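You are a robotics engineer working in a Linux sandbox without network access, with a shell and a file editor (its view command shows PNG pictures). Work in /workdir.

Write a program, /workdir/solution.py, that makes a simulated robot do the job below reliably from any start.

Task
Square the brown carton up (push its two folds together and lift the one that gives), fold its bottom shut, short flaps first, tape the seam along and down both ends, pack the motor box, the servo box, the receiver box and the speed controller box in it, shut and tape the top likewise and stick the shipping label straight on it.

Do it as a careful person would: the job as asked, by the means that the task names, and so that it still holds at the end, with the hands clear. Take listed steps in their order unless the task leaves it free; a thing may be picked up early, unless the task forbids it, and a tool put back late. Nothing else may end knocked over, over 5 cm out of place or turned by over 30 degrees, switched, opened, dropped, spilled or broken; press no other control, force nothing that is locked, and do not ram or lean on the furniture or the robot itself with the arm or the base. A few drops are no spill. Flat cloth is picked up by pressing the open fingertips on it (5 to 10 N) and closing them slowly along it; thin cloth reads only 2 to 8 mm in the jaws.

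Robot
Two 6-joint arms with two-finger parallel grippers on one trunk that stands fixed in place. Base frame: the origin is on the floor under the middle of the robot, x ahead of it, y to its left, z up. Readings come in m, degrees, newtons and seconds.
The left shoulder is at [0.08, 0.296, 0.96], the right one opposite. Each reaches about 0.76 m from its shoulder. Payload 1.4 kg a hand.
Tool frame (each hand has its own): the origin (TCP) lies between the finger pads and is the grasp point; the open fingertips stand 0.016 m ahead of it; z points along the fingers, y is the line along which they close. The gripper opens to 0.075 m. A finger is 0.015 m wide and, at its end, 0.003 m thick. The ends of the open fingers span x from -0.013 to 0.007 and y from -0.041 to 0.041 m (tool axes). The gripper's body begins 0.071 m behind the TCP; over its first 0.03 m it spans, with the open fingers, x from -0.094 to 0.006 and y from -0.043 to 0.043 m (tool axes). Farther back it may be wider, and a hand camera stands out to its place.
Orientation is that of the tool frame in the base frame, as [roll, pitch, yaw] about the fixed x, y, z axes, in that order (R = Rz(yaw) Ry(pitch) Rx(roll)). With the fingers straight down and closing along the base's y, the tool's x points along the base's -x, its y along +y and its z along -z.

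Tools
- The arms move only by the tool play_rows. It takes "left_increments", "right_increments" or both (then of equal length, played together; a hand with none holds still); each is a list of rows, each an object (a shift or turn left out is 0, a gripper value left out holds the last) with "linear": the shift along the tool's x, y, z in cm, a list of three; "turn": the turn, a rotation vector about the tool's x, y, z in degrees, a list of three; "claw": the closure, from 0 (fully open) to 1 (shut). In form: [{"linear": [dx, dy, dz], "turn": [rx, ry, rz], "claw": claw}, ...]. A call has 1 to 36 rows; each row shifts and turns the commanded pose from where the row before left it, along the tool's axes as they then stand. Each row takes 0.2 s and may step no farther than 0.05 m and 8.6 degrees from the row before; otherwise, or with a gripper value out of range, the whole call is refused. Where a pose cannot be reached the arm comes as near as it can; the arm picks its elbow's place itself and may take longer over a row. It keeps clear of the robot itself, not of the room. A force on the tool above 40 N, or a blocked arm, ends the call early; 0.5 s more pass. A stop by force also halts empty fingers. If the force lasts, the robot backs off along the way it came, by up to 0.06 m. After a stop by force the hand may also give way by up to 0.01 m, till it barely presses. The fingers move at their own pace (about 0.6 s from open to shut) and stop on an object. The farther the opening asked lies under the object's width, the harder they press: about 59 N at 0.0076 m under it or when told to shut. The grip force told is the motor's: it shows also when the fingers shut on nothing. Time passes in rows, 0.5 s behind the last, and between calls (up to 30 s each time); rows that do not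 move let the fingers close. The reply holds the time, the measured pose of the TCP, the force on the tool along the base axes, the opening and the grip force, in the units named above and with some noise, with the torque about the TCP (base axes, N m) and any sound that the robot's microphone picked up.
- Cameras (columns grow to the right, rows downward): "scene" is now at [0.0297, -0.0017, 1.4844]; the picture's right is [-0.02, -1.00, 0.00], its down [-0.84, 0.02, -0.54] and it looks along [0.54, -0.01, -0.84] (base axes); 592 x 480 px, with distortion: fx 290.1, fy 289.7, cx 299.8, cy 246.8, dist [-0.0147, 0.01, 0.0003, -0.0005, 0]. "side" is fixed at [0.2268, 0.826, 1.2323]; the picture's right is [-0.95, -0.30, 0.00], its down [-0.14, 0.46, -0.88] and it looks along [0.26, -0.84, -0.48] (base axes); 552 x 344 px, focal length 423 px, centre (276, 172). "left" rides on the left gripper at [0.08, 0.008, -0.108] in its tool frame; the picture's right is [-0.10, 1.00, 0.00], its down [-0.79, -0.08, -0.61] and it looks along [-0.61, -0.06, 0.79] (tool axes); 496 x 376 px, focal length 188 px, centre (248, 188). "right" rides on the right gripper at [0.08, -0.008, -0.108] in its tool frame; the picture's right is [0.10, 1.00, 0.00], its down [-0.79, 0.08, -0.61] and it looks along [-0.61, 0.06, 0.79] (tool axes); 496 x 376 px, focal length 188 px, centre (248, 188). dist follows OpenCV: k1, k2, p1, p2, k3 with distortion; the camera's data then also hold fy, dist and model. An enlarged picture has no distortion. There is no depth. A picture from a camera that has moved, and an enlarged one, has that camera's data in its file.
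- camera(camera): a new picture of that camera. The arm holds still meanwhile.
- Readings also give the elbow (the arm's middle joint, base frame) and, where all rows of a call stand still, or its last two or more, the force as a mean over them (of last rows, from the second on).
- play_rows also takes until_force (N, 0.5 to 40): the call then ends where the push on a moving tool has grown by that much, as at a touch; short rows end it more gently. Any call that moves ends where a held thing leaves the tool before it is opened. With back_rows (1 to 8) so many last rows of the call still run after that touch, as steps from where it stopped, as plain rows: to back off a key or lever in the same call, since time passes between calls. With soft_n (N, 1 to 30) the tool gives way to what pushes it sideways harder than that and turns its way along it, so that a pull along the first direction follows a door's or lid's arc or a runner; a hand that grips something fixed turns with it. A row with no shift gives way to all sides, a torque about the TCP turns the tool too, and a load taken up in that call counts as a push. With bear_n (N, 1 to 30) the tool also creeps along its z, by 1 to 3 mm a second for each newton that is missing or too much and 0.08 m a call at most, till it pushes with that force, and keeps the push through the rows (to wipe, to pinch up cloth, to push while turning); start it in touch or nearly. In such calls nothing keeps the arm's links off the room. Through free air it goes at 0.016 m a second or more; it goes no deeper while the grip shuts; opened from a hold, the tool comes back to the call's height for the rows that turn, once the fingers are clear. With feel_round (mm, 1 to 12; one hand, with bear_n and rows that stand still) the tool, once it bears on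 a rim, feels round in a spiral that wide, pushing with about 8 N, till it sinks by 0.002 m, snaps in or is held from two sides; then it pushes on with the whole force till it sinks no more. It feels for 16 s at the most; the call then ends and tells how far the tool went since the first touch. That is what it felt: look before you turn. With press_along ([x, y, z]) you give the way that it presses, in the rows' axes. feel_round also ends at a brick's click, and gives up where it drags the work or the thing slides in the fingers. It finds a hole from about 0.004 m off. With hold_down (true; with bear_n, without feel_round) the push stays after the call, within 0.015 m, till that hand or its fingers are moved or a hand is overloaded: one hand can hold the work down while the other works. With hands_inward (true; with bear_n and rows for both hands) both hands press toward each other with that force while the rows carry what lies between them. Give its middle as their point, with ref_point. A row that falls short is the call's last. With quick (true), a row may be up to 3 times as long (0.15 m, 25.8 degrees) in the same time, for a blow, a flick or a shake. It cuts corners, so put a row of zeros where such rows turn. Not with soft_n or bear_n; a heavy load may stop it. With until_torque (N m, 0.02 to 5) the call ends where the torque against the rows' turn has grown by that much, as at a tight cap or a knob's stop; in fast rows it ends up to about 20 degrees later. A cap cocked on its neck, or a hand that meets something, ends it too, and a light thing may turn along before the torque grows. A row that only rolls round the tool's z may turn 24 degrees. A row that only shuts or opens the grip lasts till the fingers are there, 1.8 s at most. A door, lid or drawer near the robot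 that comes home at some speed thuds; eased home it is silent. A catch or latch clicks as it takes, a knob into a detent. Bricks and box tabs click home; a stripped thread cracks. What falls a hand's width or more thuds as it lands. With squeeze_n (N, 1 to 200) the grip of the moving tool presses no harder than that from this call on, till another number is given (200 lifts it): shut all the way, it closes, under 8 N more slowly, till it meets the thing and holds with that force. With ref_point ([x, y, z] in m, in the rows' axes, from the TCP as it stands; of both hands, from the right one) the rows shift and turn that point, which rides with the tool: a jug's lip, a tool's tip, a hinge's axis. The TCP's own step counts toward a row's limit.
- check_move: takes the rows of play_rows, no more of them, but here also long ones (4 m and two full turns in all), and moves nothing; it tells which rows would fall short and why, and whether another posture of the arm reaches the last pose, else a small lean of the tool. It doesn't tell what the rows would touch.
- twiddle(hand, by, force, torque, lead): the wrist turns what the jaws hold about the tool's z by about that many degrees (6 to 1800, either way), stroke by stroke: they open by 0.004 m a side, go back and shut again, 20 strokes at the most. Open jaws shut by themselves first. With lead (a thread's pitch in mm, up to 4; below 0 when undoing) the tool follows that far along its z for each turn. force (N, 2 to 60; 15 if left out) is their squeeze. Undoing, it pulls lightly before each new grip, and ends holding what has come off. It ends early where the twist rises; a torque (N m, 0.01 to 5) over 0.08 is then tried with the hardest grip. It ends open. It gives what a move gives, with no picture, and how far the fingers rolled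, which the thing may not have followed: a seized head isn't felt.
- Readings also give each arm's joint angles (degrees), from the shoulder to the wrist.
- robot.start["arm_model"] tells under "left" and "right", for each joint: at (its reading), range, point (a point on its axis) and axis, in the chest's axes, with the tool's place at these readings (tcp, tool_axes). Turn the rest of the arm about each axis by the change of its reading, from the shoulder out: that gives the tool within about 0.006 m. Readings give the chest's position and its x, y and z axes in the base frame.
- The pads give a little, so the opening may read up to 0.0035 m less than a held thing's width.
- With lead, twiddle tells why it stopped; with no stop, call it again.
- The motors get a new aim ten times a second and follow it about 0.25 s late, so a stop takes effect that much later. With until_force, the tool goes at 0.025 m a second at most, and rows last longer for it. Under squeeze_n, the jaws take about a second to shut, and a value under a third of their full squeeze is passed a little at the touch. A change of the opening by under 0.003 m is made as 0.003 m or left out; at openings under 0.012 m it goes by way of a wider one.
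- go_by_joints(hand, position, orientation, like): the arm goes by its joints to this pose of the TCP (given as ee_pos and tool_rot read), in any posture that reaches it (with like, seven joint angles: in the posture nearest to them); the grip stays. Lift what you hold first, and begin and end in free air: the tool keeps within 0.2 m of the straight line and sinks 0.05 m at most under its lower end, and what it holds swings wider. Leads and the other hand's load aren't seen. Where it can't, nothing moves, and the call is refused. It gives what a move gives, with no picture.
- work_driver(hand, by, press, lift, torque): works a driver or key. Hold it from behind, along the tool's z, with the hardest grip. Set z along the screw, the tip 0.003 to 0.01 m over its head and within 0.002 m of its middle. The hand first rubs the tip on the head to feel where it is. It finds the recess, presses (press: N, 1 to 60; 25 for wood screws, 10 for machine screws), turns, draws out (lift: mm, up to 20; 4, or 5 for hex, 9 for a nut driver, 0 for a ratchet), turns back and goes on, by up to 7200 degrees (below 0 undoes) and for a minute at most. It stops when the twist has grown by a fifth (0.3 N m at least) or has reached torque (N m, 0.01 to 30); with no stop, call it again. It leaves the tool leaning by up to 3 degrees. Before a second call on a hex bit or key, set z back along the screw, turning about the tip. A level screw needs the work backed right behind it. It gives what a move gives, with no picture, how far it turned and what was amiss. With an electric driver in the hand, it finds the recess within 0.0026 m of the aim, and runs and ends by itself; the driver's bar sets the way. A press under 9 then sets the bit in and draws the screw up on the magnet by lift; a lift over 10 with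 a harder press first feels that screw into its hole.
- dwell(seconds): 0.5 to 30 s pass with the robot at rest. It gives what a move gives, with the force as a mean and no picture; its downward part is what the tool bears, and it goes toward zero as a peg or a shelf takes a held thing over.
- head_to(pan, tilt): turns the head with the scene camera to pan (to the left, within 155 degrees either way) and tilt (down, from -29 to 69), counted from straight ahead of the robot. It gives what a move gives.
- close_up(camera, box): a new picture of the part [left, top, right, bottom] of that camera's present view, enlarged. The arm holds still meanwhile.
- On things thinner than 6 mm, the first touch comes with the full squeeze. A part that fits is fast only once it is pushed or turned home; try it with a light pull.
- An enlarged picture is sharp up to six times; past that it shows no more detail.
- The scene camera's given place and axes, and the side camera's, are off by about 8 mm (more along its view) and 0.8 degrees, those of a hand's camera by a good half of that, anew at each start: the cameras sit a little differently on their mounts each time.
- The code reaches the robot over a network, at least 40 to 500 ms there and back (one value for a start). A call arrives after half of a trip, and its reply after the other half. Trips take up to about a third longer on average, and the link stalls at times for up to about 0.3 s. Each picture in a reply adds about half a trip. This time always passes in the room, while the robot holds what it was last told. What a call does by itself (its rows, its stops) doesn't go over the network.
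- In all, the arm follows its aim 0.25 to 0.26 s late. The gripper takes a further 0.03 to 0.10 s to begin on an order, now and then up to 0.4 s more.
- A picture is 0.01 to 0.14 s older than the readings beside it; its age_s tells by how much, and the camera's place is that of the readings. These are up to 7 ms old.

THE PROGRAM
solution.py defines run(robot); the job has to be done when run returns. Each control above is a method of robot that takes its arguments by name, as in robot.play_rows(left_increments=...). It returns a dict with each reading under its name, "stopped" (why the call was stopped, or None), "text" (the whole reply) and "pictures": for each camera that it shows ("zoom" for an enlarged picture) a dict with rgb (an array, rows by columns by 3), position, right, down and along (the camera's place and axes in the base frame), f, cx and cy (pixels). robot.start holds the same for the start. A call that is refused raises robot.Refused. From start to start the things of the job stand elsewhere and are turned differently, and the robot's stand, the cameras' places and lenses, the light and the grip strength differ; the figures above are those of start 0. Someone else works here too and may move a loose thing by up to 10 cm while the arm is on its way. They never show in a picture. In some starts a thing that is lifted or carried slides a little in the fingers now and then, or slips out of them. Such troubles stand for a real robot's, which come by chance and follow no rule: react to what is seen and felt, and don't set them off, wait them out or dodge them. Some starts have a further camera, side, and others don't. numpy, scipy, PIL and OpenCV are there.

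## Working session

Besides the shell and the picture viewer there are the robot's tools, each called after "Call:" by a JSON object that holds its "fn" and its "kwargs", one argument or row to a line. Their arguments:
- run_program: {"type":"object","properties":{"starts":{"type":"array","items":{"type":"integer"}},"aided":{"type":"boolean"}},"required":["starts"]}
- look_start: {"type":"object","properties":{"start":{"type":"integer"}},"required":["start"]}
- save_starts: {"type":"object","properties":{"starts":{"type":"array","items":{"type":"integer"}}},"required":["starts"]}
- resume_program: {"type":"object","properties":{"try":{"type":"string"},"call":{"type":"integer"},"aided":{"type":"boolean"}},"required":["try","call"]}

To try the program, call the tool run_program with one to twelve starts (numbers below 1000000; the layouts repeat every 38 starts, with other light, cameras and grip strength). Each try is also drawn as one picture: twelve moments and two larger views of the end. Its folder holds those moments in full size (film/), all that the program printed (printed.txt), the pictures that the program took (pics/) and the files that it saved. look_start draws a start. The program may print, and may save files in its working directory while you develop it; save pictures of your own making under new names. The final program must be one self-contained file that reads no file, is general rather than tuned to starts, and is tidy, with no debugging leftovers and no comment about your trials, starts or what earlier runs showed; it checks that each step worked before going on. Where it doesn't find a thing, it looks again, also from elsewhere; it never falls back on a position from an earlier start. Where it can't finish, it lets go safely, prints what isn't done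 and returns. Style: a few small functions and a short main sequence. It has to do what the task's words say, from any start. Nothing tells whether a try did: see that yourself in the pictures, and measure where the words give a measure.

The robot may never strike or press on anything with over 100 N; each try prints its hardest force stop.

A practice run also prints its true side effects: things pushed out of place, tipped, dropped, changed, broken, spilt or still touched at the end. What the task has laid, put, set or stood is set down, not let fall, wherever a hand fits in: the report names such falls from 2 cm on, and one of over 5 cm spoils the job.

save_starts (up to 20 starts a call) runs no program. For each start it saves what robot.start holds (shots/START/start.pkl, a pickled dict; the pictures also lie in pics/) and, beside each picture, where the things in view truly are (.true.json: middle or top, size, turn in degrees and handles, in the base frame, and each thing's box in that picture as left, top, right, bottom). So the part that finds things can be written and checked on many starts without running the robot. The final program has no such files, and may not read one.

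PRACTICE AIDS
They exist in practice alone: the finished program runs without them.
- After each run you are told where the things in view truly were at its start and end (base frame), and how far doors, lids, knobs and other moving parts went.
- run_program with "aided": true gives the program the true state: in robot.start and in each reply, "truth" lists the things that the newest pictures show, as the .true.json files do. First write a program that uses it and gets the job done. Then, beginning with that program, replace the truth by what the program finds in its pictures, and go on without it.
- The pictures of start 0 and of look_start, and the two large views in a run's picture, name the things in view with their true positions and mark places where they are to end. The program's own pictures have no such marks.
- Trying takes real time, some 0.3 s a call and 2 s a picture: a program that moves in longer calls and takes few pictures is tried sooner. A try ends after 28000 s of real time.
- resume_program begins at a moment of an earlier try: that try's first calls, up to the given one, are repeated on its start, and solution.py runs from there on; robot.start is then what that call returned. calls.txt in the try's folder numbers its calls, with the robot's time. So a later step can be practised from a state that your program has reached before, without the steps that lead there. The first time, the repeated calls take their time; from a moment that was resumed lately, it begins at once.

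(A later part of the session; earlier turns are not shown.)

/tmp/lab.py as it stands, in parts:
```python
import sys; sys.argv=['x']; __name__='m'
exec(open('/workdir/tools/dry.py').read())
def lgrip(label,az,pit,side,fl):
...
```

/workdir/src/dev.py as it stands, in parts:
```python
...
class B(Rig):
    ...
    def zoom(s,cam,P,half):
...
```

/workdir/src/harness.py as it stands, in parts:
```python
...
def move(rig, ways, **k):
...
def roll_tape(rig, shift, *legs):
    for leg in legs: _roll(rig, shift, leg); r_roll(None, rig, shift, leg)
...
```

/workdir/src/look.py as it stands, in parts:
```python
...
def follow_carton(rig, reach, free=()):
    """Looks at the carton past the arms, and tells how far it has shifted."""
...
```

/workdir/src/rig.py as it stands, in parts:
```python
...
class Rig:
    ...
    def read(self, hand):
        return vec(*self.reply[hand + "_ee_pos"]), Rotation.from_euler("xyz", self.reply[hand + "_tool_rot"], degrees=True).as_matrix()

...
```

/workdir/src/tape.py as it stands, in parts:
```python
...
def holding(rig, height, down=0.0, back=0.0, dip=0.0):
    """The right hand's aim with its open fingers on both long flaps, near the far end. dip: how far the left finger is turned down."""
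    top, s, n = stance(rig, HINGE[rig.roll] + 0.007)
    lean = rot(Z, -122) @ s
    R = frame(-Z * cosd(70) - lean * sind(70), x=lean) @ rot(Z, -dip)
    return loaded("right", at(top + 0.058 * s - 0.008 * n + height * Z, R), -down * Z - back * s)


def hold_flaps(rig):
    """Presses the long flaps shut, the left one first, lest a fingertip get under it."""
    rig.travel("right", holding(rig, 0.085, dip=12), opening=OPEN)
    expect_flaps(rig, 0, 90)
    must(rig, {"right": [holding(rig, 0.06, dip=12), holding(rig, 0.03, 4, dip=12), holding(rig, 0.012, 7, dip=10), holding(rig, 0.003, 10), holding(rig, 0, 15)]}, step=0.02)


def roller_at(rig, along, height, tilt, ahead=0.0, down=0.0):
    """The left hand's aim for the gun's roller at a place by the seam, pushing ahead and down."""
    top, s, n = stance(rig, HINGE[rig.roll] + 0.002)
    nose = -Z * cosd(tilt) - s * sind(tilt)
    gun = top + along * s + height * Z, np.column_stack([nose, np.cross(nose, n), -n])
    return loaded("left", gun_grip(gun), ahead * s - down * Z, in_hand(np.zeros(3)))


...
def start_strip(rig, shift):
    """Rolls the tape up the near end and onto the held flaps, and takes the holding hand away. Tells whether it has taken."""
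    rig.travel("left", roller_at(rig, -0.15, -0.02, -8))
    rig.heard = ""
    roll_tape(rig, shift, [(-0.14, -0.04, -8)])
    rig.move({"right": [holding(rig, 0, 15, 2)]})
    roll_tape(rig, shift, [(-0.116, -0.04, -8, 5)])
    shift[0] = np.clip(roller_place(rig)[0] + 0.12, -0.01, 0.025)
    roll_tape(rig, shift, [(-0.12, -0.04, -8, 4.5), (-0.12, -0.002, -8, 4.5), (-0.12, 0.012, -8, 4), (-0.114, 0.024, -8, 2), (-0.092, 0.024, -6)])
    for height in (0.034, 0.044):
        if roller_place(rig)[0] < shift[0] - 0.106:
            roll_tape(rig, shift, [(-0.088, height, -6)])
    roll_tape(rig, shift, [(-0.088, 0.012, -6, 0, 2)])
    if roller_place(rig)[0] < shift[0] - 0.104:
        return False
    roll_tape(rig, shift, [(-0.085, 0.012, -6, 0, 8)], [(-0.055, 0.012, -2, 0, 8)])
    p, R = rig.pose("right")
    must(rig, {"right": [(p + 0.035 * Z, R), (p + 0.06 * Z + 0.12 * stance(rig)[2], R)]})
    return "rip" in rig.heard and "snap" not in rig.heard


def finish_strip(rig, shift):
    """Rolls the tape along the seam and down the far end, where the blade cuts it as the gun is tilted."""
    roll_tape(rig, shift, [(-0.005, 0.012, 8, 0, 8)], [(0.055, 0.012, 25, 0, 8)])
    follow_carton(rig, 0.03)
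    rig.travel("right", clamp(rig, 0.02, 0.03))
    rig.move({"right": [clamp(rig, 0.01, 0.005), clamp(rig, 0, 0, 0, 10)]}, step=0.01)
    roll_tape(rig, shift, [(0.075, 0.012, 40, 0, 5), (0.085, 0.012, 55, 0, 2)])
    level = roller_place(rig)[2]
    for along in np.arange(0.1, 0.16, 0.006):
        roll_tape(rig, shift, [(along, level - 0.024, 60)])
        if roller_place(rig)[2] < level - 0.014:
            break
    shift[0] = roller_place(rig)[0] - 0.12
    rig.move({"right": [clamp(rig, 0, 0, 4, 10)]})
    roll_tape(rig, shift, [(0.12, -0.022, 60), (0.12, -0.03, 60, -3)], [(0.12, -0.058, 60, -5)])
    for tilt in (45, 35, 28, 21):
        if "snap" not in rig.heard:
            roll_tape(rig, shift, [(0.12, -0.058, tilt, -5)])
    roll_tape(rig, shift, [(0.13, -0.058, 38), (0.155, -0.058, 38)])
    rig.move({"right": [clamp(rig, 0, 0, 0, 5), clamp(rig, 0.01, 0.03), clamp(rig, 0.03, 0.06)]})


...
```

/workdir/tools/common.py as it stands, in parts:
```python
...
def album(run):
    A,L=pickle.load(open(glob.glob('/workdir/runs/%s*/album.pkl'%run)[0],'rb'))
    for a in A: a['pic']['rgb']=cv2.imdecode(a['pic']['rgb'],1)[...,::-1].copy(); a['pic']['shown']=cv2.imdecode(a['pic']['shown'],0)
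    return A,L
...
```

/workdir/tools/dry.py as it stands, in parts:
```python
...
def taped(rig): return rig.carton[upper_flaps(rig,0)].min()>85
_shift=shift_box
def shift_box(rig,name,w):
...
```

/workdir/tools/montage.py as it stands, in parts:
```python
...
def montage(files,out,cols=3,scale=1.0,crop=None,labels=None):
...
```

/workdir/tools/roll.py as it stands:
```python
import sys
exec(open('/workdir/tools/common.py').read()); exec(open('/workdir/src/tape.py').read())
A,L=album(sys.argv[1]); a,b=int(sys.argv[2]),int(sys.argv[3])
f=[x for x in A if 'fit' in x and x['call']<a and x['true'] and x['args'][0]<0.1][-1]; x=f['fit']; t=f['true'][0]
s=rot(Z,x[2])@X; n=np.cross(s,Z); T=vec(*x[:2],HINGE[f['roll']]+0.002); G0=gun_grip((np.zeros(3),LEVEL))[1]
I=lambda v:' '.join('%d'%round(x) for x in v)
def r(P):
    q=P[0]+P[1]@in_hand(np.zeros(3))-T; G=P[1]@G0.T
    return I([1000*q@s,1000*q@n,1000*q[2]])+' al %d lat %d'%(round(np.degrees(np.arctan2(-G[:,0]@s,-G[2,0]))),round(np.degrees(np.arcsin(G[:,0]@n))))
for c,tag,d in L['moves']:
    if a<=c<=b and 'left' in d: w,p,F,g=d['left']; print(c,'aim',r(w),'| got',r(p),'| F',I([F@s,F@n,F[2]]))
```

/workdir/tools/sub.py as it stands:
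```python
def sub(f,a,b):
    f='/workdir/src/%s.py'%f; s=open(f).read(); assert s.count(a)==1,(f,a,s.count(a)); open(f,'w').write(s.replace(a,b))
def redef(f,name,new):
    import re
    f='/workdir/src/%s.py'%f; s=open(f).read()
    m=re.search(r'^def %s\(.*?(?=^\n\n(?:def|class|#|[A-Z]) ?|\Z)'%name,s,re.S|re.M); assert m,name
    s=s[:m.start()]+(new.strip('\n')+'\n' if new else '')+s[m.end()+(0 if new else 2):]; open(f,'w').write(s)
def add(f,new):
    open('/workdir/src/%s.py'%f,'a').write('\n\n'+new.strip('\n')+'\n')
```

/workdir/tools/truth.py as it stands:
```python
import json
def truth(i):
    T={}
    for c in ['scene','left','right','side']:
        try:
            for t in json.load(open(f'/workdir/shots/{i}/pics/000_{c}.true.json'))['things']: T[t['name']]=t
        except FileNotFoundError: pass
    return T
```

View /workdir/v/b.png

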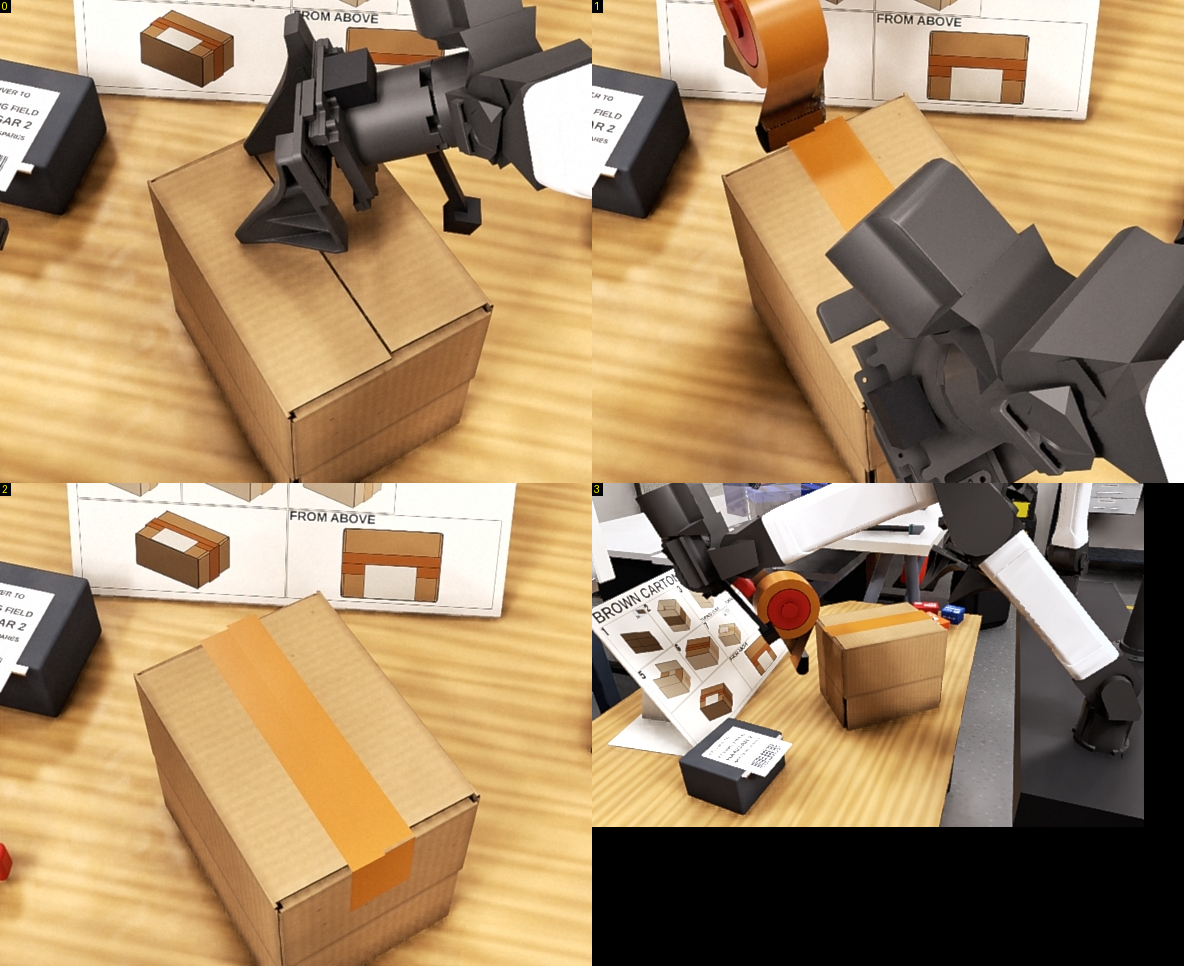

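```bash
cd /workdir && cat > /tmp/a.py <<'EOF'
exec(open('/workdir/tools/common.py').read())
A,L=album('089_start0')
im=Image.open(sorted(glob.glob('/workdir/runs/089_start0/pics/*side.png'))[-1]).crop((170,80,330,240)).resize((640,640),Image.BICUBIC)
b=Image.fromarray([a['pic']['rgb'] for a in A if a['call']==320][0]).crop((150,80,350,280)).resize((640,640),Image.BICUBIC)
montage([im,b],'/workdir/v/b.png',cols=2)
EOF
python3 /tmp/a.py; python3 tools/roll.py 089_start0 290 308
```

```text
290 aim -19 -33 -15 al 12 lat -6 | got -6 -1 10 al 9 lat 0 | F -3 0 0
291 aim 62 -10 -4 al 25 lat -2 | got 58 -3 9 al 25 lat -1 | F -5 -3 -2
295 aim 97 12 4 al 53 lat 0 | got 95 10 9 al 54 lat 0 | F 1 1 0
296 aim 104 7 -15 al 60 lat 0 | got 90 4 7 al 65 lat -1 | F -5 -2 1
297 aim 110 8 -15 al 60 lat 0 | got 94 4 7 al 66 lat -1 | F -7 -3 0
298 aim 116 10 -15 al 60 lat 0 | got 99 6 7 al 65 lat -1 | F -7 -4 0
299 aim 122 11 -15 al 60 lat 0 | got 106 6 7 al 65 lat -1 | F -10 -4 -1
300 aim 128 11 -15 al 60 lat 0 | got 112 6 7 al 65 lat -1 | F -12 -4 0
301 aim 134 11 -15 al 60 lat 0 | got 136 10 -16 al 59 lat 0 | F -13 -5 -4
303 aim 117 0 -17 al 64 lat -2 | got 131 5 -27 al 61 lat -1 | F 4 1 -2
304 aim 105 -5 -36 al 67 lat -4 | got 129 5 -53 al 61 lat -1 | F 6 0 -2
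305 aim 90 -5 -37 al 54 lat -4 | got 128 6 -57 al 47 lat -1 | F 10 3 -4
306 aim 82 -6 -42 al 45 lat -4 | got 130 7 -56 al 37 lat 0 | F 10 2 -3
307 aim 171 11 -58 al 38 lat 0 | got 176 11 -58 al 37 lat 0 | F -7 -4 -6
```

View /workdir/v/b.png

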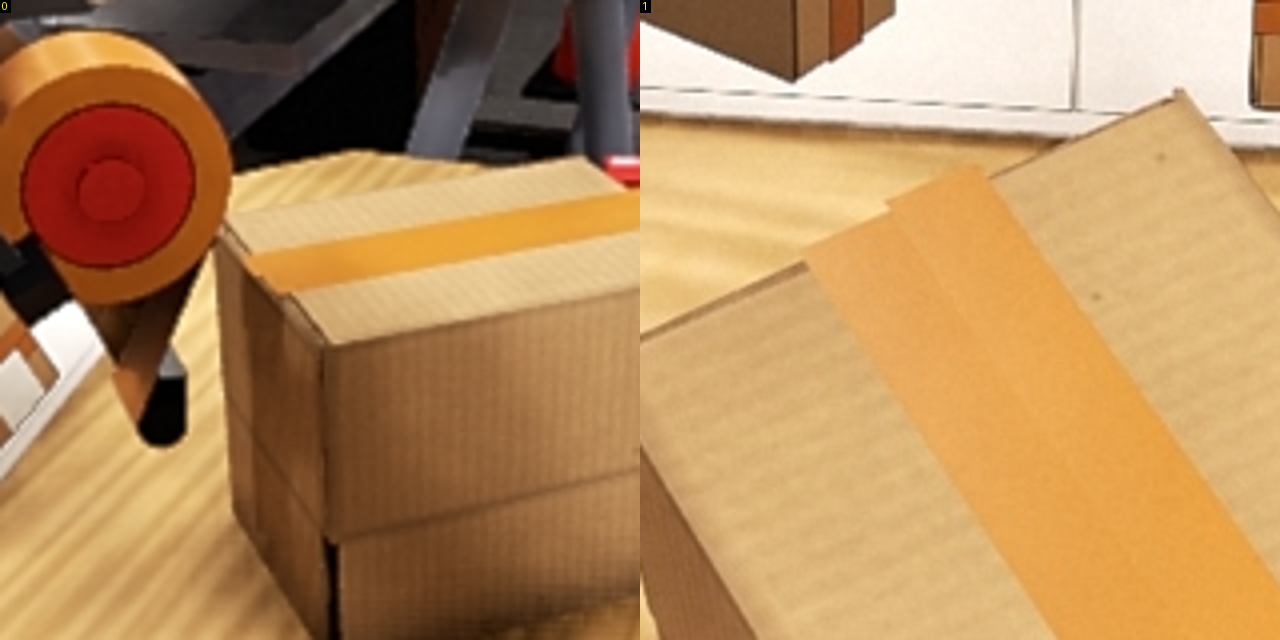

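```bash
cd /workdir && cat > /tmp/e.py <<'EOF'
exec(open('/workdir/tools/sub.py').read())
sub('tape','''holding(rig, 0.003, 10), holding(rig, 0, 15)]}, step=0.02)
''','''holding(rig, 0.003, 10), holding(rig, 0, 15, 2)]}, step=0.02)
    follow_carton(rig, 0.03)
''')
sub('tape','''    roll_tape(rig, shift, [(-0.14, -0.04, -8)])
    rig.move({"right": [holding(rig, 0, 15, 2)]})
    roll_tape(rig, shift, [(-0.116, -0.04, -8, 5)])
''','''    roll_tape(rig, shift, [(-0.14, -0.04, -8)], [(-0.116, -0.04, -8, 5)])
''')
sub('tape','np.arange(0.1, 0.16, 0.006)','np.arange(0.112, 0.16, 0.006)')
sub('tape','''[(0.12, -0.058, 60, -5)])''','''[(0.12, -0.061, 60, -5)])''')
sub('tape','''[(0.12, -0.058, tilt, -5)])''','''[(0.12, -0.061, tilt, -5)])''')
sub('tape','''[(0.13, -0.058, 38), (0.155, -0.058, 38)])''','''[(0.125, -0.06, 38), (0.145, -0.055, 38)])''')
EOF
python3 /tmp/e.py; python3 - <<'EOF'
s=open('/workdir/tools/dry.py').read()
s=s.replace("_shift=shift_box","_roller_at=roller_at\ndef roller_at(rig,along,height,tilt,*f): return _roller_at(rig,along,height,tilt)\n_shift=shift_box")
open('/workdir/tools/dry.py','w').write(s)
EOF
LAST=9 LIM=0.006 python3 tools/dry.py 0 15 2>&1 | tail -12; cat exp/e33.py; cat /tmp/lab.py; cat src/see.py | sed -n 1,140p
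```

```text
15 calls 124 cpu 5 2 tape_seam:arms -1(run_tape/start_strip)
0 calls 134 cpu 8 2 lay_strai:fixed 5(lay_straight/drag_flat) tape_seam:arms -1(run_tape/start_strip)
def lab(b,cam,P,half=0.12):
    b.zoom(cam,P,half); print('   label',[(t['centre'],t['yaw'],t['tilt']) for t in b.last['truth'] if t['name']=='shipping label'])
def run(robot):
    b=resumed(robot,59)
    top=vec(0.403,0.051,0.899); s=rot(Z,36)@X; n=np.cross(s,Z)
    b.things['carton']=[(top-0.09*Z,rot(Z,36),vec(0.109,0.079,0.09))]
    R=b.aim('left')[1]
    L=top-0.035*s-0.02*n
    lean=rot(Z,-105)@s; Rr=frame(-Z*cosd(50)-sind(50)*lean,x=lean)
    Pr=lambda d,z,f=0: loaded('right',at(L+d*s+z*Z,Rr),-f*Z)
    b.travel('right',Pr(0.035,0.04),opening=0.0); b.go('press',right=[Pr(0.035,0.005),Pr(0.035,0.002,6)],step=0.01); lab(b,'side',top,0.15)
    b.go('up',right=[Pr(0.035,0.03)],step=0.01); lab(b,'side',top,0.15)
    b.grip('left',0.012); lab(b,'side',top,0.15)
    b.by('left',-0.02*s,'out',step=0.005); lab(b,'side',top,0.15)
    b.by('left',-0.02*s,'out',step=0.005); lab(b,'side',top,0.15)
    b.by('left',0.05*Z-0.12*n,'out',step=0.02)
    b.go('wipe',right=[Pr(0.035,0.002,6),Pr(-0.045,0.002,6)],step=0.01); lab(b,'scene',top,0.15)
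    b.go('up',right=[Pr(-0.045,0.04),(Pr(-0.045,0.06)[0]+0.12*n,Rr)],step=0.02); b.by('left',-0.1*n); lab(b,'side',top,0.15); lab(b,'scene',top,0.15); lab(b,'scene',vec(0.70,0.0,0.8),0.16)
import sys; sys.argv=['x']; __name__='m'
exec(open('/workdir/tools/dry.py').read())
def lgrip(label,az,pit,side,fl):
    p,A=label
    return p+A@vec(-0.054,side,0),A@frame(rot(Z,az)@vec(cosd(pit),0,-sind(pit)),y=fl*Z)
import collections
C=collections.defaultdict(dict); D=collections.defaultdict(dict)
opts=list(itertools.product(range(-90,41,10),(5,10,15,20),(0.02,),(1,-1)))
for i in range(38):
    rig=world(i)
    for n in BOXES: del rig.things[n]
    note_carton(rig,np.r_[rig.station,39,90,[90]*8],270)
    for o in opts:
        P=lgrip(rig.seen['label'],*o); back=(P[0]-0.035*rig.seen['label'][1][:,0],P[1])
        C[o][i]=min(rig.ease('left',[P,back,up(P,0.04)],0.03,['right','feeder']),rig.ease('left',[P,back],0.03,['right'])+0.008)
    if i in (5,15,32):
      for yaw in (39,60,90):
        note_carton(rig,np.r_[rig.station,yaw,90,[90]*8],270); top,s,n=stance(rig,0.825)
        for o in opts:
          for turn in (0,-180):
            P=lgrip((top-0.03*s*(1 if turn==0 else -1)-0.025*n+0.012*Z,rot(Z,yaw+turn)),*o); back=(P[0]-0.04*P[1][:,2],P[1])
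            D[o][(i,yaw,turn)]=rig.ease('left',[P,back,up(P,0.04)],0.012,['right'])
for o in opts:
    v=np.array(list(C[o].values()))*1000; d=[(k[1],k[2]) for k in D[o] if k[0]==5 and all(D[o][(i,)+k[1:]]>0.003 for i in (5,15,32))]
    if (v>3).sum()>12: print(o,(v>3).sum(),np.where(v<=3)[0] if (v>3).sum()>28 else '',d)


def project(pic, points):
    d = np.atleast_2d(points) - pic["position"]
    return np.stack([d @ pic["right"], d @ pic["down"]], axis=-1) * pic["f"] / np.maximum(d @ pic["along"], 1e-3)[..., None] + (pic["cx"], pic["cy"])


def cast(pic, pixels, height, normal=Z):
    """Where the rays through pixels meet a plane."""
    uv = (np.atleast_2d(pixels) - (pic["cx"], pic["cy"])) / pic["f"]
    rays = pic["along"] + uv[:, :1] * pic["right"] + uv[:, 1:] * pic["down"]
    return pic["position"] + rays * ((height - pic["position"] @ normal) / (rays @ normal))[:, None]


def pixel_size(pic, place):
    return (place - pic["position"]) @ pic["along"] / pic["f"]


def frame_round(pic, place, half):
    """The part of a picture (left, top, right, bottom) that shows this much to each side of a place."""
    size, middle = vec(*pic["rgb"].shape[1::-1]), project(pic, place)[0]
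    reach = half / pixel_size(pic, place) * vec(1, 0.85)
    return np.r_[np.clip(middle - reach, 0, size - 16), np.clip(middle + reach, 16, size)].astype(int)


def cropped(pic, place, half):
    left, top, right, bottom = frame_round(pic, place, half)
    return dict(pic, cx=pic["cx"] - left, cy=pic["cy"] - top, **{key: pic[key][top:bottom, left:right] for key in ("rgb", "shown")})


def colours(rgb):
    """Hue in degrees, saturation and brightness."""
    return np.moveaxis(cv2.cvtColor(cv2.GaussianBlur(rgb.astype(np.float32) / 255, (0, 0), 0.7), cv2.COLOR_RGB2HSV), -1, 0)


def cleaned(mask, close, cut):
    mask = cv2.morphologyEx(mask.astype(np.uint8), cv2.MORPH_CLOSE, cv2.getStructuringElement(cv2.MORPH_ELLIPSE, (int(close) | 1,) * 2))
    return cv2.morphologyEx(mask, cv2.MORPH_OPEN, cv2.getStructuringElement(cv2.MORPH_ELLIPSE, (int(cut) | 1,) * 2))


def outlines(mask, least):
    """Convex outlines of a mask's patches of at least so many pixels, the largest first."""
    found = sorted(cv2.findContours(mask, cv2.RETR_EXTERNAL, cv2.CHAIN_APPROX_SIMPLE)[0], key=cv2.contourArea, reverse=True)
    return [cv2.convexHull(c)[:, 0] + 0.5 for c in found[:5] if cv2.contourArea(c) > least]


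def whole(pic, outline):
    """Whether a patch stays clear of the picture's borders."""
    return outline.min() > 2 and (outline.max(axis=0) < vec(*pic["shown"].shape[::-1]) - 2).all()


def coloured(pic, hue, spread, least):
    h, s, v = colours(pic["rgb"])
    return cleaned(cleaned((np.abs(wrap(h - hue)) < spread) & (s > least) & (v > 0.1), 1, 3), 5, 3)


def covered(pic, corners):
    """The mask of what the hull of these corners covers."""
    return cv2.fillConvexPoly(np.zeros_like(pic["shown"]), cv2.convexHull(np.int32(16 * (corners - 0.5))), 1, cv2.LINE_8, 4) * pic["shown"]


def overlap(pic, panels, outline):
    """How well a convex thing's panels and a patch's outline cover each other, from 0 to 1."""
    corners = np.concatenate([panels[:, 0] + i * panels[:, 1] + j * panels[:, 2] for i in (-1, 1) for j in (-1, 1)])
    thing, patch = covered(pic, project(pic, corners)), covered(pic, outline)
    return (thing & patch).sum() / max((thing | patch).sum(), 1)


class Edges:
    """A picture's edges by direction, to which things made of flat panels (middle and two half sides) are fitted."""

    def __init__(self, pic, place):
        self.pic, mm = pic, 0.001 / pixel_size(pic, place)

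        def blurred(image, width):
            return cv2.GaussianBlur(image, (0, 0), max(width * mm, 0.6))
        logs = np.log(blurred(pic["rgb"].astype(np.float32), 0.9) + 15) @ np.float32([(0, 0, 1.5), (1, -2, -1.5), (0, 2, 0)])
        down, right = np.gradient((logs - blurred(logs, 4)) * np.float32(mm), axis=(0, 1))
        a, b = (down * down - right * right).sum(axis=2), (2 * down * right).sum(axis=2)
        scale = cv2.dilate(np.hypot(a, b), np.ones((int(5 * mm) | 1,) * 2)) + E0 ** 2
        lines = [np.float32(np.maximum(a * cosd(2 * t) - b * sind(2 * t), 0) / scale) for t in range(0, 180, 15)]
        shown = cv2.erode(pic["shown"], np.ones((3, 3)))
        self.maps = [np.array([(np.hypot(1, width) * (blurred(m, width) - blurred(m, 9)) - G0) * shown for m in lines], np.float32) for width in (3.2, 1.7, 0.8)]

    def samples(self, panels, step=0.01):
        """Points on the panels' visible edges, and the piece of edge that each stands for."""
        middles, u, v = np.moveaxis(panels, 1, 0)
        starts, sides = np.concatenate([middles - u - v, middles - u + v] + [middles - u - v, middles + u - v]), 2 * np.concatenate([u, u, v, v])
        counts = np.ceil(np.linalg.norm(sides, axis=1) / step - 1e-6).astype(int)
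        pieces = np.repeat(sides / counts[:, None], counts, axis=0)
        points = np.repeat(starts, counts, axis=0) + pieces * np.concatenate([np.arange(n) + 0.5 for n in counts])[:, None]
        normals, rays = np.cross(u, v), self.pic["position"] - points
        rays /= np.linalg.norm(rays, axis=1)[:, None]
        depth = ((middles * normals).sum(axis=1) - points @ normals.T) / (rays @ normals.T + 1e-12)
        inside = [np.abs(points @ w.T + depth * (rays @ w.T) - (middles * w).sum(axis=1)) < (w * w).sum(axis=1) for w in (u, v)]
        seen = ~((depth > 0.0015) & inside[0] & inside[1]).any(axis=1)
        return points[seen], pieces[seen]

    def strokes(self, points, pieces, level):
        """The direction class and the length in the picture of each piece, shared among pieces that cover each other."""
        uv, size = project(self.pic, points), pixel_size(self.pic, points.mean(axis=0))
        run = (project(self.pic, points + pieces) - uv) @ (1, 1j) + 1e-6
        pairs = cKDTree(uv).query_pairs(np.abs(run).max(), output_type="ndarray")
        i, j = np.vstack([pairs, pairs[:, ::-1]]).T
        apart = (uv[i] - uv[j]) @ (1, 1j) * np.abs(run[j]) / run[j]
        cover = np.exp(-(apart.imag * size / (0.005, 0.0035, 0.003)[level]) ** 2) * np.maximum(1 - np.abs(apart.real / run[j]), 0) * np.cos(np.angle(run[i] / run[j])) ** 16
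        return np.rint(np.angle(run, deg=True) / 15).astype(int) % 12, np.abs(run) * size / (1 + np.bincount(i, cover, len(run)))

    def support(self, points, pieces, level, shifts):
        """The length of edge that the picture bears out, less what it does not, for each shift."""
        way, lengths = self.strokes(points, pieces, level)
        u, v = np.moveaxis(project(self.pic, points + shifts[:, None]).astype(int), -1, 0)
        maps = self.maps[level]
        inside = (u >= 0) & (u < maps.shape[2]) & (v >= 0) & (v < maps.shape[1])
        return (maps[way, v * inside, u * inside] * inside) @ lengths

    def slide(self, shape, x, reach, step, yaws, level):
        """Poses near x (place, yaw, further values) with their support, the best first."""
        line = np.arange(-int(reach / step), int(reach / step) + 1) * step
        shifts = np.stack(np.meshgrid(line, line, 0), axis=-1).reshape(-1, 3)
        found = []
        for yaw in yaws:
            turned = np.r_[x[:2], x[2] + yaw, x[3:]]
            scores = self.support(*self.samples(shape(turned), (0.02, 0.01, 0.006)[level]), level, shifts)
            found.append((scores.max(), np.r_[x[:2] + shifts[scores.argmax(), :2], turned[2:]]))
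        return sorted(found, key=lambda f: -f[0])

    def fit(self, shape, starts, reach, turn, free=()):
        """The values that fit shape(x) best, their support and its share of the edges. free: index and trial values."""
        grain = np.degrees(0.014 / np.linalg.norm(np.ptp(self.samples(shape(starts[0]))[0], axis=0)))
        found = []
        for _, x in [best for x in starts for best in self.slide(shape, x, reach, 0.005, np.arange(-turn, turn + grain, grain), 0)[:3 - (len(starts) > 1)]]:
            for level, step in ((1, 0.0025), (1, 0.0015), (2, 0.0007)):
                for index, values in free:
                    trials = [np.r_[x[:index], value, x[index + 1:]] for value in values if step > 0.002 or abs(value - x[index]) < 13]
                    x = max((self.slide(shape, trial, 3.1 * step, step, [0], level)[0] for trial in trials), key=lambda f: f[0])[1]
                score, x = self.slide(shape, x, 3.1 * step, step, np.linspace(-1, 1, 7) * grain * step / 0.0025, level)[0]
            found.append((score, x))
        score, x = max(found, key=lambda f: f[0])
        return x, score, score / self.strokes(*self.samples(shape(x)), 2)[1].sum()
```

```bash
cd /workdir && cat src/see.py | sed -n 140,270p; cat src/body.py; grep -n "label" exp/e3[0-2].py | head -20
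```

```text
        return x, score, score / self.strokes(*self.samples(shape(x)), 2)[1].sum()


def faces(middle, axes, half):
    """A block's six panels."""
    sides = (axes * half).T
    return np.array([(middle + k * sides[i], sides[i - 1], sides[i - 2]) for i in range(3) for k in (-1, 1)])


def spot_table(pic):
    """The table's front, right and left edges, and the block that the leaning instruction card takes up."""
    xs, ys = np.arange(0.14, 0.95, 0.004), np.arange(-0.7, 0.85, 0.004)
    uv = project(pic, np.stack(np.meshgrid(xs, ys, TABLE, indexing="ij"), axis=-1)[:, :, 0]).astype(np.float32) - 0.5
    h, s, v = colours(cv2.remap(pic["rgb"], uv, None, cv2.INTER_LINEAR))
    wood = (np.abs(h - 38) < 18) & (s > 0.22)
    light = np.median(v[wood & (v > 0.3)])
    wood = cleaned(wood & (v > 0.55 * light), 3, 9)
    front = np.median(xs[wood[:, np.abs(ys - 0.1) < 0.4].argmax(axis=0)])
    rows = wood[(xs > front + 0.02) & (xs < front + 0.25)]
    right, left = np.percentile(ys[rows.argmax(axis=1)], 40), np.percentile(ys[::-1][rows[:, ::-1].argmax(axis=1)], 60)
    paper = cleaned((s < 0.2) & (v > 0.75 * light) & (xs > front + 0.3)[:, None] & (ys > right), 3, 5)
    for outline in outlines(paper, 1500)[:1]:
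        hull = np.column_stack([xs[0] + 0.004 * outline[:, 1], ys[0] + 0.004 * outline[:, 0], 0 * outline[:, 0]])
        hull = hull[np.argsort(hull[:, 1])]
        yaw = min(np.arange(-25, 26.0), key=lambda t: -(hull - hull.mean(axis=0)).dot(rot(Z, t)[:, 0]).min())
        axes = rot(Z, yaw)
        local = hull @ axes
        foot = local[local[:, 0] < local[:, 0].min() + 0.03]
        middle = axes @ vec(foot[:, 0].min() + 0.075, (foot[:, 1].min() + foot[:, 1].max()) / 2, TABLE + 0.12)
        return (front, right, left), (middle, axes @ rot(Y, 31), vec(0.012, np.ptp(foot[:, 1]) / 2 + 0.01, 0.15))


def spot_box(pic, name, floor=TABLE):
    """A box as a block, its x axis along the longer level side, whichever face it lies on."""
    half, colour = BOXES[name]
    mask, found = coloured(pic, *colour), [(0.06, None)]
    for outline in outlines(mask, 60):
        middle = cast(pic, (outline.min(axis=0) + outline.max(axis=0)) / 2, floor + half[2])[0]
        if not whole(pic, outline) or not 0.0012 < cv2.contourArea(np.float32(outline)) * pixel_size(pic, middle) ** 2 < 0.011:
            continue
        edges = Edges(cropped(pic, middle, 0.09), middle)
        for order, doubt in (((0, 1, 2), 1), ((0, 2, 1), 0.8), ((1, 2, 0), 0.8)):
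            sizes = vec(*half)[list(order)]

            def block(x):
                return vec(x[0], x[1], floor + sizes[2]), rot(Z, x[2]), sizes
            x, _, share = edges.fit(lambda x: faces(*block(x)), [vec(*middle[:2], 0)], 0.016, 90)
            found.append((doubt * share * overlap(pic, faces(*block(x)), outline), block(x)))
    return max(found, key=lambda f: f[0])[1]


def spot_label(pic, height=FEEDER_TOP):
    """The label's middle and its axes, x along its length and away from the robot."""
    _, s, v = colours(pic["rgb"])
    paper = (s < 0.2) & (v > 0.6 * np.percentile(v * (s < 0.2), 99.7))
    mm = 0.001 / np.clip(pixel_size(pic, cast(pic, vec(*v.shape[::-1]) / 2, height)[0]), 0.0002, 0.003)

    def sheet(x):
        return np.array([(vec(x[0], x[1], height), *(rot(Z, x[2]) * LABEL).T[:2])])
    for outline in outlines(cleaned(paper, 7 * mm, 14 * mm), 3000 * mm * mm):
        rim = cast(pic, outline, height)
        if whole(pic, outline) and 0.006 < cv2.contourArea(np.float32(rim[:, :2])) < 0.011:
            middle = (rim.min(axis=0) + rim.max(axis=0)) / 2
            x = Edges(cropped(pic, middle, 0.11), middle).fit(sheet, [vec(*middle[:2], 0)], 0.016, 90)[0]
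            place, axes = sheet(x)[0, 0], rot(Z, wrap(x[2], 180))
            beside = covered(pic, project(pic, place + CUBE * (0.035, 0.05, 0) @ axes.T)) > covered(pic, project(pic, place + CUBE * (0.06, 0.043, 0) @ axes.T))
            if overlap(pic, sheet(x), outline) > 0.75 and paper[beside].sum() < 0.15 * beside.sum():
                return place, axes


def spot_gun(pic):
    """The roller's place and the axes of the tape gun as it lies on its side, from its red hub and handle."""
    red = coloured(pic, 0, 13, 0.4)
    for outline in outlines(red, 100):
        rim = np.float32(cast(pic, outline, TABLE + 0.058)[:, :2] * 1000)
        hub, radius = cv2.minEnclosingCircle(rim)
        hub = vec(hub[0] / 1000, hub[1] / 1000, TABLE + 0.029)
        spokes = cast(pic, np.argwhere(red)[:, ::-1] + 0.5, hub[2]) - hub
        handle = spokes[np.abs(np.linalg.norm(spokes, axis=1) - 0.15) < 0.022]
        if abs(radius - 35) < 4 and cv2.contourArea(rim) > 2.7 * radius ** 2 and len(handle) * pixel_size(pic, hub) ** 2 > 0.0005:
            axes = rot(Z, heading(-np.median(handle, axis=0)) - 10.8)
            return hub - axes @ HUB_PLACE, axes


def spot_handle(pic, gun):
    """The tape gun's pose from the outline of its red handle in a close picture, if that lies about where it is expected."""
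    offset, half = GUN_BLOCKS[1]
    middle = gun[0] + gun[1] @ offset

    def moved(x):
        return middle + vec(x[0], x[1], 0) / 400, gun[1] @ rot(Z, x[2])

    def misfit(x, patch):
        place, axes = moved(x)
        bar = cv2.convexHull(np.float32(project(pic, place + (CUBE * half) @ axes.T)))
        common = cv2.intersectConvexConvex(bar, patch)[0]
        return -common / (cv2.contourArea(bar) + cv2.contourArea(patch) - common)
    for outline in outlines(coloured(pic, 0, 9, 0.4), 300):
        fits = [minimize(misfit, start, (np.float32(outline),), "Nelder-Mead", options={"initial_simplex": start + 2 * np.eye(4, 3)})
                for start in 5.0 * CUBE[::2] * (1, 1, 0)]
        best = min(fits, key=lambda fit: fit.fun)
        if best.fun < -0.75 and np.abs(best.x).max() < 14:
            place, axes = moved(best.x)
            return place - axes @ offset, axes


def spot_fingertips(pic, pose, gap, reach):
    """The pixels of the two fingertips, dark against the table, within this many millimetres of where the pose has them."""
    rgb = cv2.GaussianBlur(pic["rgb"], (0, 0), 0.8).astype(np.float32)
    dark = np.clip((200 - 3 * rgb.max(axis=2) + 2 * rgb.min(axis=2)) / 80, 0, 1)
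    mm = 0.001 / pixel_size(pic, pose[0])
    r, n, slack = int(20 * mm), int(reach * mm), int(2.5 * mm)
    tips, scores = [], []
    for side in (-1, 1):
        uv = project(pic, pose[0] + ((FINGER + gap / 2 * Y) * (1, side, 1)) @ pose[1].T)
        tip = uv[:4].mean(axis=0)
        shape = cv2.fillConvexPoly(np.zeros((2 * r + 1,) * 2, np.uint8), cv2.convexHull(np.int32(16 * (uv - tip + r))), 255, cv2.LINE_AA, 4)
        near = np.exp(-(np.hypot(*np.mgrid[-r:r + 1, -r:r + 1]) / 0.7 / np.linalg.norm(uv[4:].mean(axis=0) - tip)) ** 4)
        rim = np.float32((shape - cv2.GaussianBlur(np.float32(shape), (0, 0), 1.5 * mm)) * near)
        rim /= np.where(rim > 0, rim[rim > 0].sum(), -rim[rim < 0].sum())
        scores.append(cv2.matchTemplate(cv2.getRectSubPix(dark, (2 * (r + n) + 1,) * 2, tuple(tip - 0.5)), rim, cv2.TM_CCORR))
        tips.append(tip)
    grid = np.stack(np.meshgrid(*[np.arange(-n, n + 1)] * 2), axis=-1)
    both = grid.reshape(-1, 2)[sum(cv2.dilate(score, np.ones((2 * slack + 1,) * 2)) for score in scores).argmax()]
    scores = [score * (np.abs(grid - both).max(axis=-1) <= slack) for score in scores]
    if min(score.max() for score in scores) > 0.45:
        return np.array([tip + np.average(grid, (0, 1), np.maximum(score - 0.93 * score.max(), 0)) for tip, score in zip(tips, scores)])


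LEVEL = np.eye(3)
TABLE_BLOCK = vec(0.6, 0.1, 0.36), LEVEL, vec(0.5, 0.8, 0.36)
FIXED = [(vec(0.04, 0, 0.5), LEVEL, vec(0.123, 0.44, 0.358)), (vec(-0.06, 0, 1.2), LEVEL, vec(0.04, 0.04, 0.4)),
         (vec(0.045, 0.3, 0.9), LEVEL, vec(0.062, 0.062, 0.052)), (vec(0.045, -0.3, 0.9), LEVEL, vec(0.062, 0.062, 0.052)),
         (vec(0.75, -0.8, 1.0), LEVEL, vec(0.3, 0.24, 0.5)), (vec(1.1, 0, 1.0), LEVEL, vec(0.2, 1.0, 0.5))]
UNKNOWN = [(vec(0.6, 0.1, 0.38), LEVEL, vec(0.45, 0.8, 0.385)), (vec(0.6, 0.5, 0.4), LEVEL, vec(0.28, 0.3, 0.4)),
           (vec(0.8, 0.05, 0.85), LEVEL, vec(0.18, 0.4, 0.13))]


def arm_balls(hand, q, gap=0.0, load=()):
    """The arm in one or many postures as balls (x, y, z, radius), fingers first, with what it holds last."""
    tool = [(-0.003, y * (gap / 2 + 0.002), 0.010, 0.006) for y in (-1, 1)]
    tool += [(x, y * (gap / 2 + 0.003), z, 0.010) for y in (-1, 1)
             for x, z in ((-0.005, -0.008), (-0.004, -0.03), (-0.024, -0.03), (-0.004, -0.055), (-0.03, -0.055), (-0.052, -0.055))]
    tool += [(x, y, -0.086, 0.017) for x in (-0.011, -0.044, -0.077) for y in (-0.028, 0, 0.028)]
    tool += [(-0.044, 0, z, 0.033) for z in (-0.115, -0.14, -0.166)]
    tool += [(0.02, 0, -0.125, 0.008), (0.05, 0, -0.122, 0.008), (0.088, 0, -0.118, 0.02)]
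    wrist = [(0, 0, 0.062, 0.038), (-0.04, 0, 0.045, 0.035), (-0.074, 0, 0, 0.045)]
    fore = [(-t, 0, 0, 0.04) for t in (0.05, 0.1, 0.15, 0.2)]
    upper = [(0, 0, 0, 0.05), (0, 0, -0.08, 0.045)]
    frames = links(hand, np.atleast_2d(q))
    balls = []
    for k, local in ((3, tool), (2, wrist), (1, fore), (0, upper), (3, load)):
        (p, R), local = frames[k], np.reshape(local, (-1, 4))
        middles = p[:, None] + local[:, :3] @ R.transpose(0, 2, 1)
        balls.append(np.concatenate([middles, np.broadcast_to(local[:, 3:], middles.shape[:2] + (1,))], axis=2))
    return np.concatenate(balls, axis=1)


def clearance(balls, blocks, others=None):
    """For each posture, the least distance from its balls to any block (middle, axes, half sizes) or other ball."""
    least = np.ones(balls.shape[:-1])
    for middle, axes, half in blocks:
        out = np.abs((balls[..., :3] - middle) @ axes) - half
        least = np.minimum(least, np.linalg.norm(np.maximum(out, 0), axis=-1) + np.minimum(out.max(axis=-1), 0))
    if others is not None:
        apart = cdist(balls[..., :3].reshape(-1, 3), others[:, :3]) - others[:, 3]
        least = np.minimum(least, apart.min(axis=1).reshape(least.shape))
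    return (least - balls[..., 3]).min(axis=-1)


def stride(a, b, step=2.0):
    return np.linspace(a, b, int(np.abs(b - a).max() / step) + 2)


def find_route(start, goal, room, keep=0.025):
    """Postures from start to goal, joined by straight lines in the joints, along which room(postures) stays clear."""
    ends = np.array([start, goal])
    tight = np.minimum(room(ends) - 0.002, keep)

    def free(a, b):
        way = stride(a, b)
        need = np.min([t + 0.0008 * np.abs(way - end).max(axis=1) for t, end in zip(tight, ends)], axis=0)
        return (room(way) >= np.minimum(need, keep)).all()
    if free(start, goal):
        return [start, goal]
    dice = np.random.default_rng(0)
    trees = [[start]], [[goal]]
    for turn in range(1500):
        grown, other = trees[turn % 2], trees[1 - turn % 2]
        aim = np.clip(start + (goal - start) * dice.uniform() + dice.normal(0, 15 + turn / 25, 6), JOINT_LOW + 8, JOINT_HIGH - 8)
        way = min(grown, key=lambda w: np.linalg.norm(w[-1] - aim))
        aim = way[-1] + (aim - way[-1]) * min(1, 30 / np.linalg.norm(aim - way[-1]))
        if not free(way[-1], aim):
            continue
        grown.append(way + [aim])
        back = min(other, key=lambda w: np.linalg.norm(w[-1] - aim))
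        if free(aim, back[-1]):
            way = (way + [aim] + back[::-1])[::1 - 2 * (turn % 2)]
            short, k = [start], 0
            while k < len(way) - 1:
                k = next(j for j in range(len(way) - 1, k, -1) if j == k + 1 or free(way[k], way[j]))
                short.append(way[k])
            return short
    raise Trouble("no free way for the arm")
exp/e31.py:5:    print([t for t in b.last['truth'] if 'label' in t['name']])
exp/e31.py:6:    print(b.T.get('shipping label'),b.T.get('label feeder'))
exp/e32.py:2:    b.zoom(cam,P,half); print('   label',[(t['centre'],t['yaw'],t['tilt']) for t in b.last['truth'] if t['name']=='shipping label'])
```

```bash
cd /workdir && cat > /tmp/a.py <<'EOF'
exec(open('/workdir/tools/common.py').read())
import re
for r in sorted(glob.glob('/workdir/runs/*/printed.txt')):
    t=open(r).read()
    if '   label' in t: print(r, len(glob.glob(r[:-11]+'pics/*.png')))
EOF
python3 /tmp/a.py; cat exp/e32.py
```

```text
/workdir/runs/058_start15/printed.txt 9
/workdir/runs/059_start15/printed.txt 5
/workdir/runs/060_start15/printed.txt 12
def lab(b,cam,P,half=0.12):
    b.zoom(cam,P,half); print('   label',[(t['centre'],t['yaw'],t['tilt']) for t in b.last['truth'] if t['name']=='shipping label'])
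def run(robot):
    b=resumed(robot,56)
    b.things['gun']=[(vec(0.332,0.463,0.749),rot(Z,102),vec(0.155,0.065,0.03))]
    b.things['feeder']=[(vec(0.581,0.376,0.757),LEVEL,vec(0.06,0.06,0.038))]
    L=vec(0.555,0.377,0.795); G=L+vec(-0.057+0.003,0.012,0)
    best=[]
    for az in range(-60,61,10):
      for pit in (5,10,15):
        for fl in (1,-1):
            R=frame(rot(Z,az)@vec(cosd(pit),0,-sind(pit)),y=fl*Z); m=min(margin('left',G,R),margin('left',G-0.03*R[:,2],R))
            if m>0: best.append((round(m),az,pit,fl,round(1000*b.room('left',0.03)(joints_for('left',G,R))[0])))

    az,pit,fl=-40,10,-1
    R=frame(rot(Z,az)@vec(cosd(pit),0,-sind(pit)),y=fl*Z); print(R)
    b.grip('left',0.03)
    b.travel('left',(G-0.04*R[:,2]+0.04*Z,R),[(G-0.04*R[:,2],R)]); b.settle({'left':(G-0.04*R[:,2],R)}); b.go('in',left=[(G,R)],step=0.01); lab(b,'side',L)
    b.grip('left',0); print(b.gap('left')); lab(b,'side',L)
    b.by('left',0.01*Z,'up',step=0.005); lab(b,'side',L)
    b.by('left',0.02*Z-0.02*X,'up',step=0.005); lab(b,'side',L)
    b.by('left',0.06*Z-0.02*X,'up',step=0.01); lab(b,'side',L,0.2); lab(b,'left',L+0.09*Z-0.04*X)
```

```bash
cd /workdir && cat runs/058_start15/printed.txt runs/059_start15/printed.txt runs/060_start15/printed.txt | cut -c1-170 | head -70; python3 - <<'EOF'
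exec(open('/workdir/tools/common.py').read())
f=sorted(glob.glob('/workdir/runs/058_start15/pics/*zoom.png'))+sorted(glob.glob('/workdir/runs/060_start15/pics/*zoom.png'))
montage(f[:16],'/workdir/v/b.png',cols=4,scale=0.62)
EOF
```

```text
[[-0.6428 -0.133   0.7544]
 [-0.766   0.1116 -0.633 ]
 [ 0.     -0.9848 -0.1736]]
in l t=364.4 at [0.5003 0.3908 0.794 ] err [-0.7  1.8 -1. ] rot [-0.4 -0.1  0.1] F [-3.8, 0.2, 3.3] gap 0.0298 
   label [([0.555, 0.377, 0.795], -91.0, 0)]
0.0003
   label [([0.556, 0.376, 0.799], -92.0, 5)]
up l t=368.3 at [0.5005 0.3911 0.8038] err [-0.5  2.1 -1.2] rot [-0.9  0.  -0.2] F [-0.4, -0.3, -2.4] gap 0.0003 
   label [([0.555, 0.376, 0.801], -92.0, 6)]
up l t=370.8 at [0.4814 0.3912 0.8237] err [ 0.4  2.2 -1.3] rot [-0.3  0.1  0.1] F [3.4, 0.3, -4.9] gap 0.0003 
   label [([0.535, 0.376, 0.811], -92.0, 17)]
up l t=373.5 at [0.4612 0.3919 0.8826] err [ 0.2  2.9 -2.4] rot [-0.3  0.3  0.1] F [2.6, 0.7, -3.7] gap 0.0003 
   label [([0.512, 0.377, 0.863], -92.0, 24)]
   label [([0.512, 0.377, 0.863], -92.0, 24)]
[ 67.806   18.2898 159.4692 -65.2587 153.0149 110.2602] [ 76.8483  10.4848 160.8425 -48.9584 161.0736 120.9464] [0.0003]
   label [([0.36, 0.054, 0.96], -55.0, 24)]
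down l t=384.2 at [0.313  0.0265 0.9463] err [0.8 1.9 0.3] rot [-0.  -0.1  0.5] F [-0.9, 0.4, 2.6] gap 0.0003 
   label [([0.359, 0.055, 0.926], -55.0, 24)]
down l t=386.3 at [0.3126 0.0269 0.9106] err [ 0.4  2.4 -0.4] rot [-0.1 -0.1  0.5] F [-1.8, -0.5, 3.9] gap 0.0003 
   label [([0.363, 0.057, 0.906], -55.0, 8)]
Traceback (most recent call last):
  File "solution.py", line 573, in run
    b.travel('right',Pr(0.035,0.04),opening=0.0); b.go('press',right=[Pr(0.035,0.005),Pr(0.035,0.002,6)],step=0.01); lab(b,'side',top,0.15)
    ~~~~~~~~^^^^^^^^^^^^^^^^^^^^^^^^^^^^^^^^^^^^
  File "solution.py", line 387, in travel
    if not self.move({hand: self.route(hand, goal, opening) + list(then)}, step=0.045, turn=8.0, claw=claw):
                            ~~~~~~~~~~^^^^^^^^^^^^^^^^^^^^^
  File "solution.py", line 380, in route
    raise Trouble("the %s hand cannot reach" % hand)
<run_path>.Trouble: the right hand cannot reach
press r t=395.3 at [0.3986 0.0551 0.9147] err [ 2.6  9.4 15.3] rot [ 4.5 -1.4  1. ] F [-1.3, -1.2, 10.4] gap 0.0 
   label [([0.363, 0.057, 0.906], -55.0, 10)]
up r t=397.9 at [0.3954 0.0522 0.9362] err [-0.9 -1.7 -0.8] rot [-0.3 -0.7 -0.1] F [-7.6, -4.4, -2.5] gap 0.0 
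   label [([0.363, 0.057, 0.906], -55.0, 8)]
   label [([0.363, 0.056, 0.905], -55.0, 4)]
out l t=401.7 at [0.2971 0.015  0.9113] err [1.1 2.2 0.3] rot [-0.1 -0.1 -0.1] F [1.7, 0.4, -0.9] gap 0.0123 
   label [([0.363, 0.056, 0.9], -55.0, 3)]
!! margin out left -2.6 [ 76.6276  16.6846 155.0101 -49.6671 160.8868 120.5855]
    ['left hand out of reach, approached as far as the arm can: row 4 (row 4: joint 6 at its end (1 is at the shoulder); short by 0.007 m and 1.0 degrees)']
    STOP None [('left', array([0.2863, 0.0069, 0.9107]), array([ 75.,  18., 157., -57., 159., 117.]), array([-0.9,  1.8,  2. ]))]
out l t=403.8 at [0.2863 0.0069 0.9107] err [ 6.4  5.8 -0.3] rot [-0.1 -0.5 -0.2] F [-0.9, 1.8, 2.0] gap 0.0123 STOP
   label [([0.363, 0.056, 0.9], -55.0, 3)]
!! margin out left -56.2 [ 92.2382 -19.8496 159.1588  34.8971 170.4699 174.2447]
    ['left hand out of reach, approached as far as the arm can: row 2 (row 2: joint 6 at its end (1 is at the shoulder); short by 0.019 m and 1.0 degrees)']
    STOP None [('left', array([0.2791, 0.0212, 0.9175]), array([ 76.,  13., 160., -55., 160., 117.]), array([ 1.5, -1.8, -3.7]))]
out l t=405.6 at [0.2791 0.0212 0.9175] err [ 63.3 -82.8 -43.3] rot [ 0.2 -0.1 -0.1] F [1.5, -1.8, -3.7] gap 0.0123 STOP
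wipe r t=408.8 at [0.3336 0.0099 0.9138] err [ 2.4 11.2 13.3] rot [ 4.9 -1.2  1. ] F [3.0, 2.1, 10.7] gap 0.0 
   label [([0.361, 0.058, 0.899], -55.0, 0)]
up r t=412.6 at [ 0.4015 -0.0915  0.9683] err [-0.7 -1.3  1.3] rot [-0.4 -0.4 -0.1] F [-7.1, -0.1, -1.7] gap 0.0 
!! margin  left -44.7 [ 90.3874  -9.6306 167.7004   4.9426 170.19   162.6992]
    ['left hand out of reach, approached as far as the arm can: row 1 (row 1: joint 6 at its end (1 is at the shoulder); short by 0.023 m and 1.0 degrees)']
    STOP None [('left', array([0.2739, 0.0333, 0.9169]), array([ 76.,  12., 163., -58., 161., 117.]), array([ 2.9, -3.4, -5.5]))]
 l t=413.8 at [0.2739 0.0333 0.9169] err [ 53.6 -68.7  -0.6] rot [ 0.1 -0.4 -0.1] F [2.9, -3.4, -5.5] gap 0.0123 STOP
   label [([0.361, 0.058, 0.899], -55.0, 0)]
   label [([0.361, 0.058, 0.899], -55.0, 0)]
   label [([0.361, 0.058, 0.899], -55.0, 0)]
```

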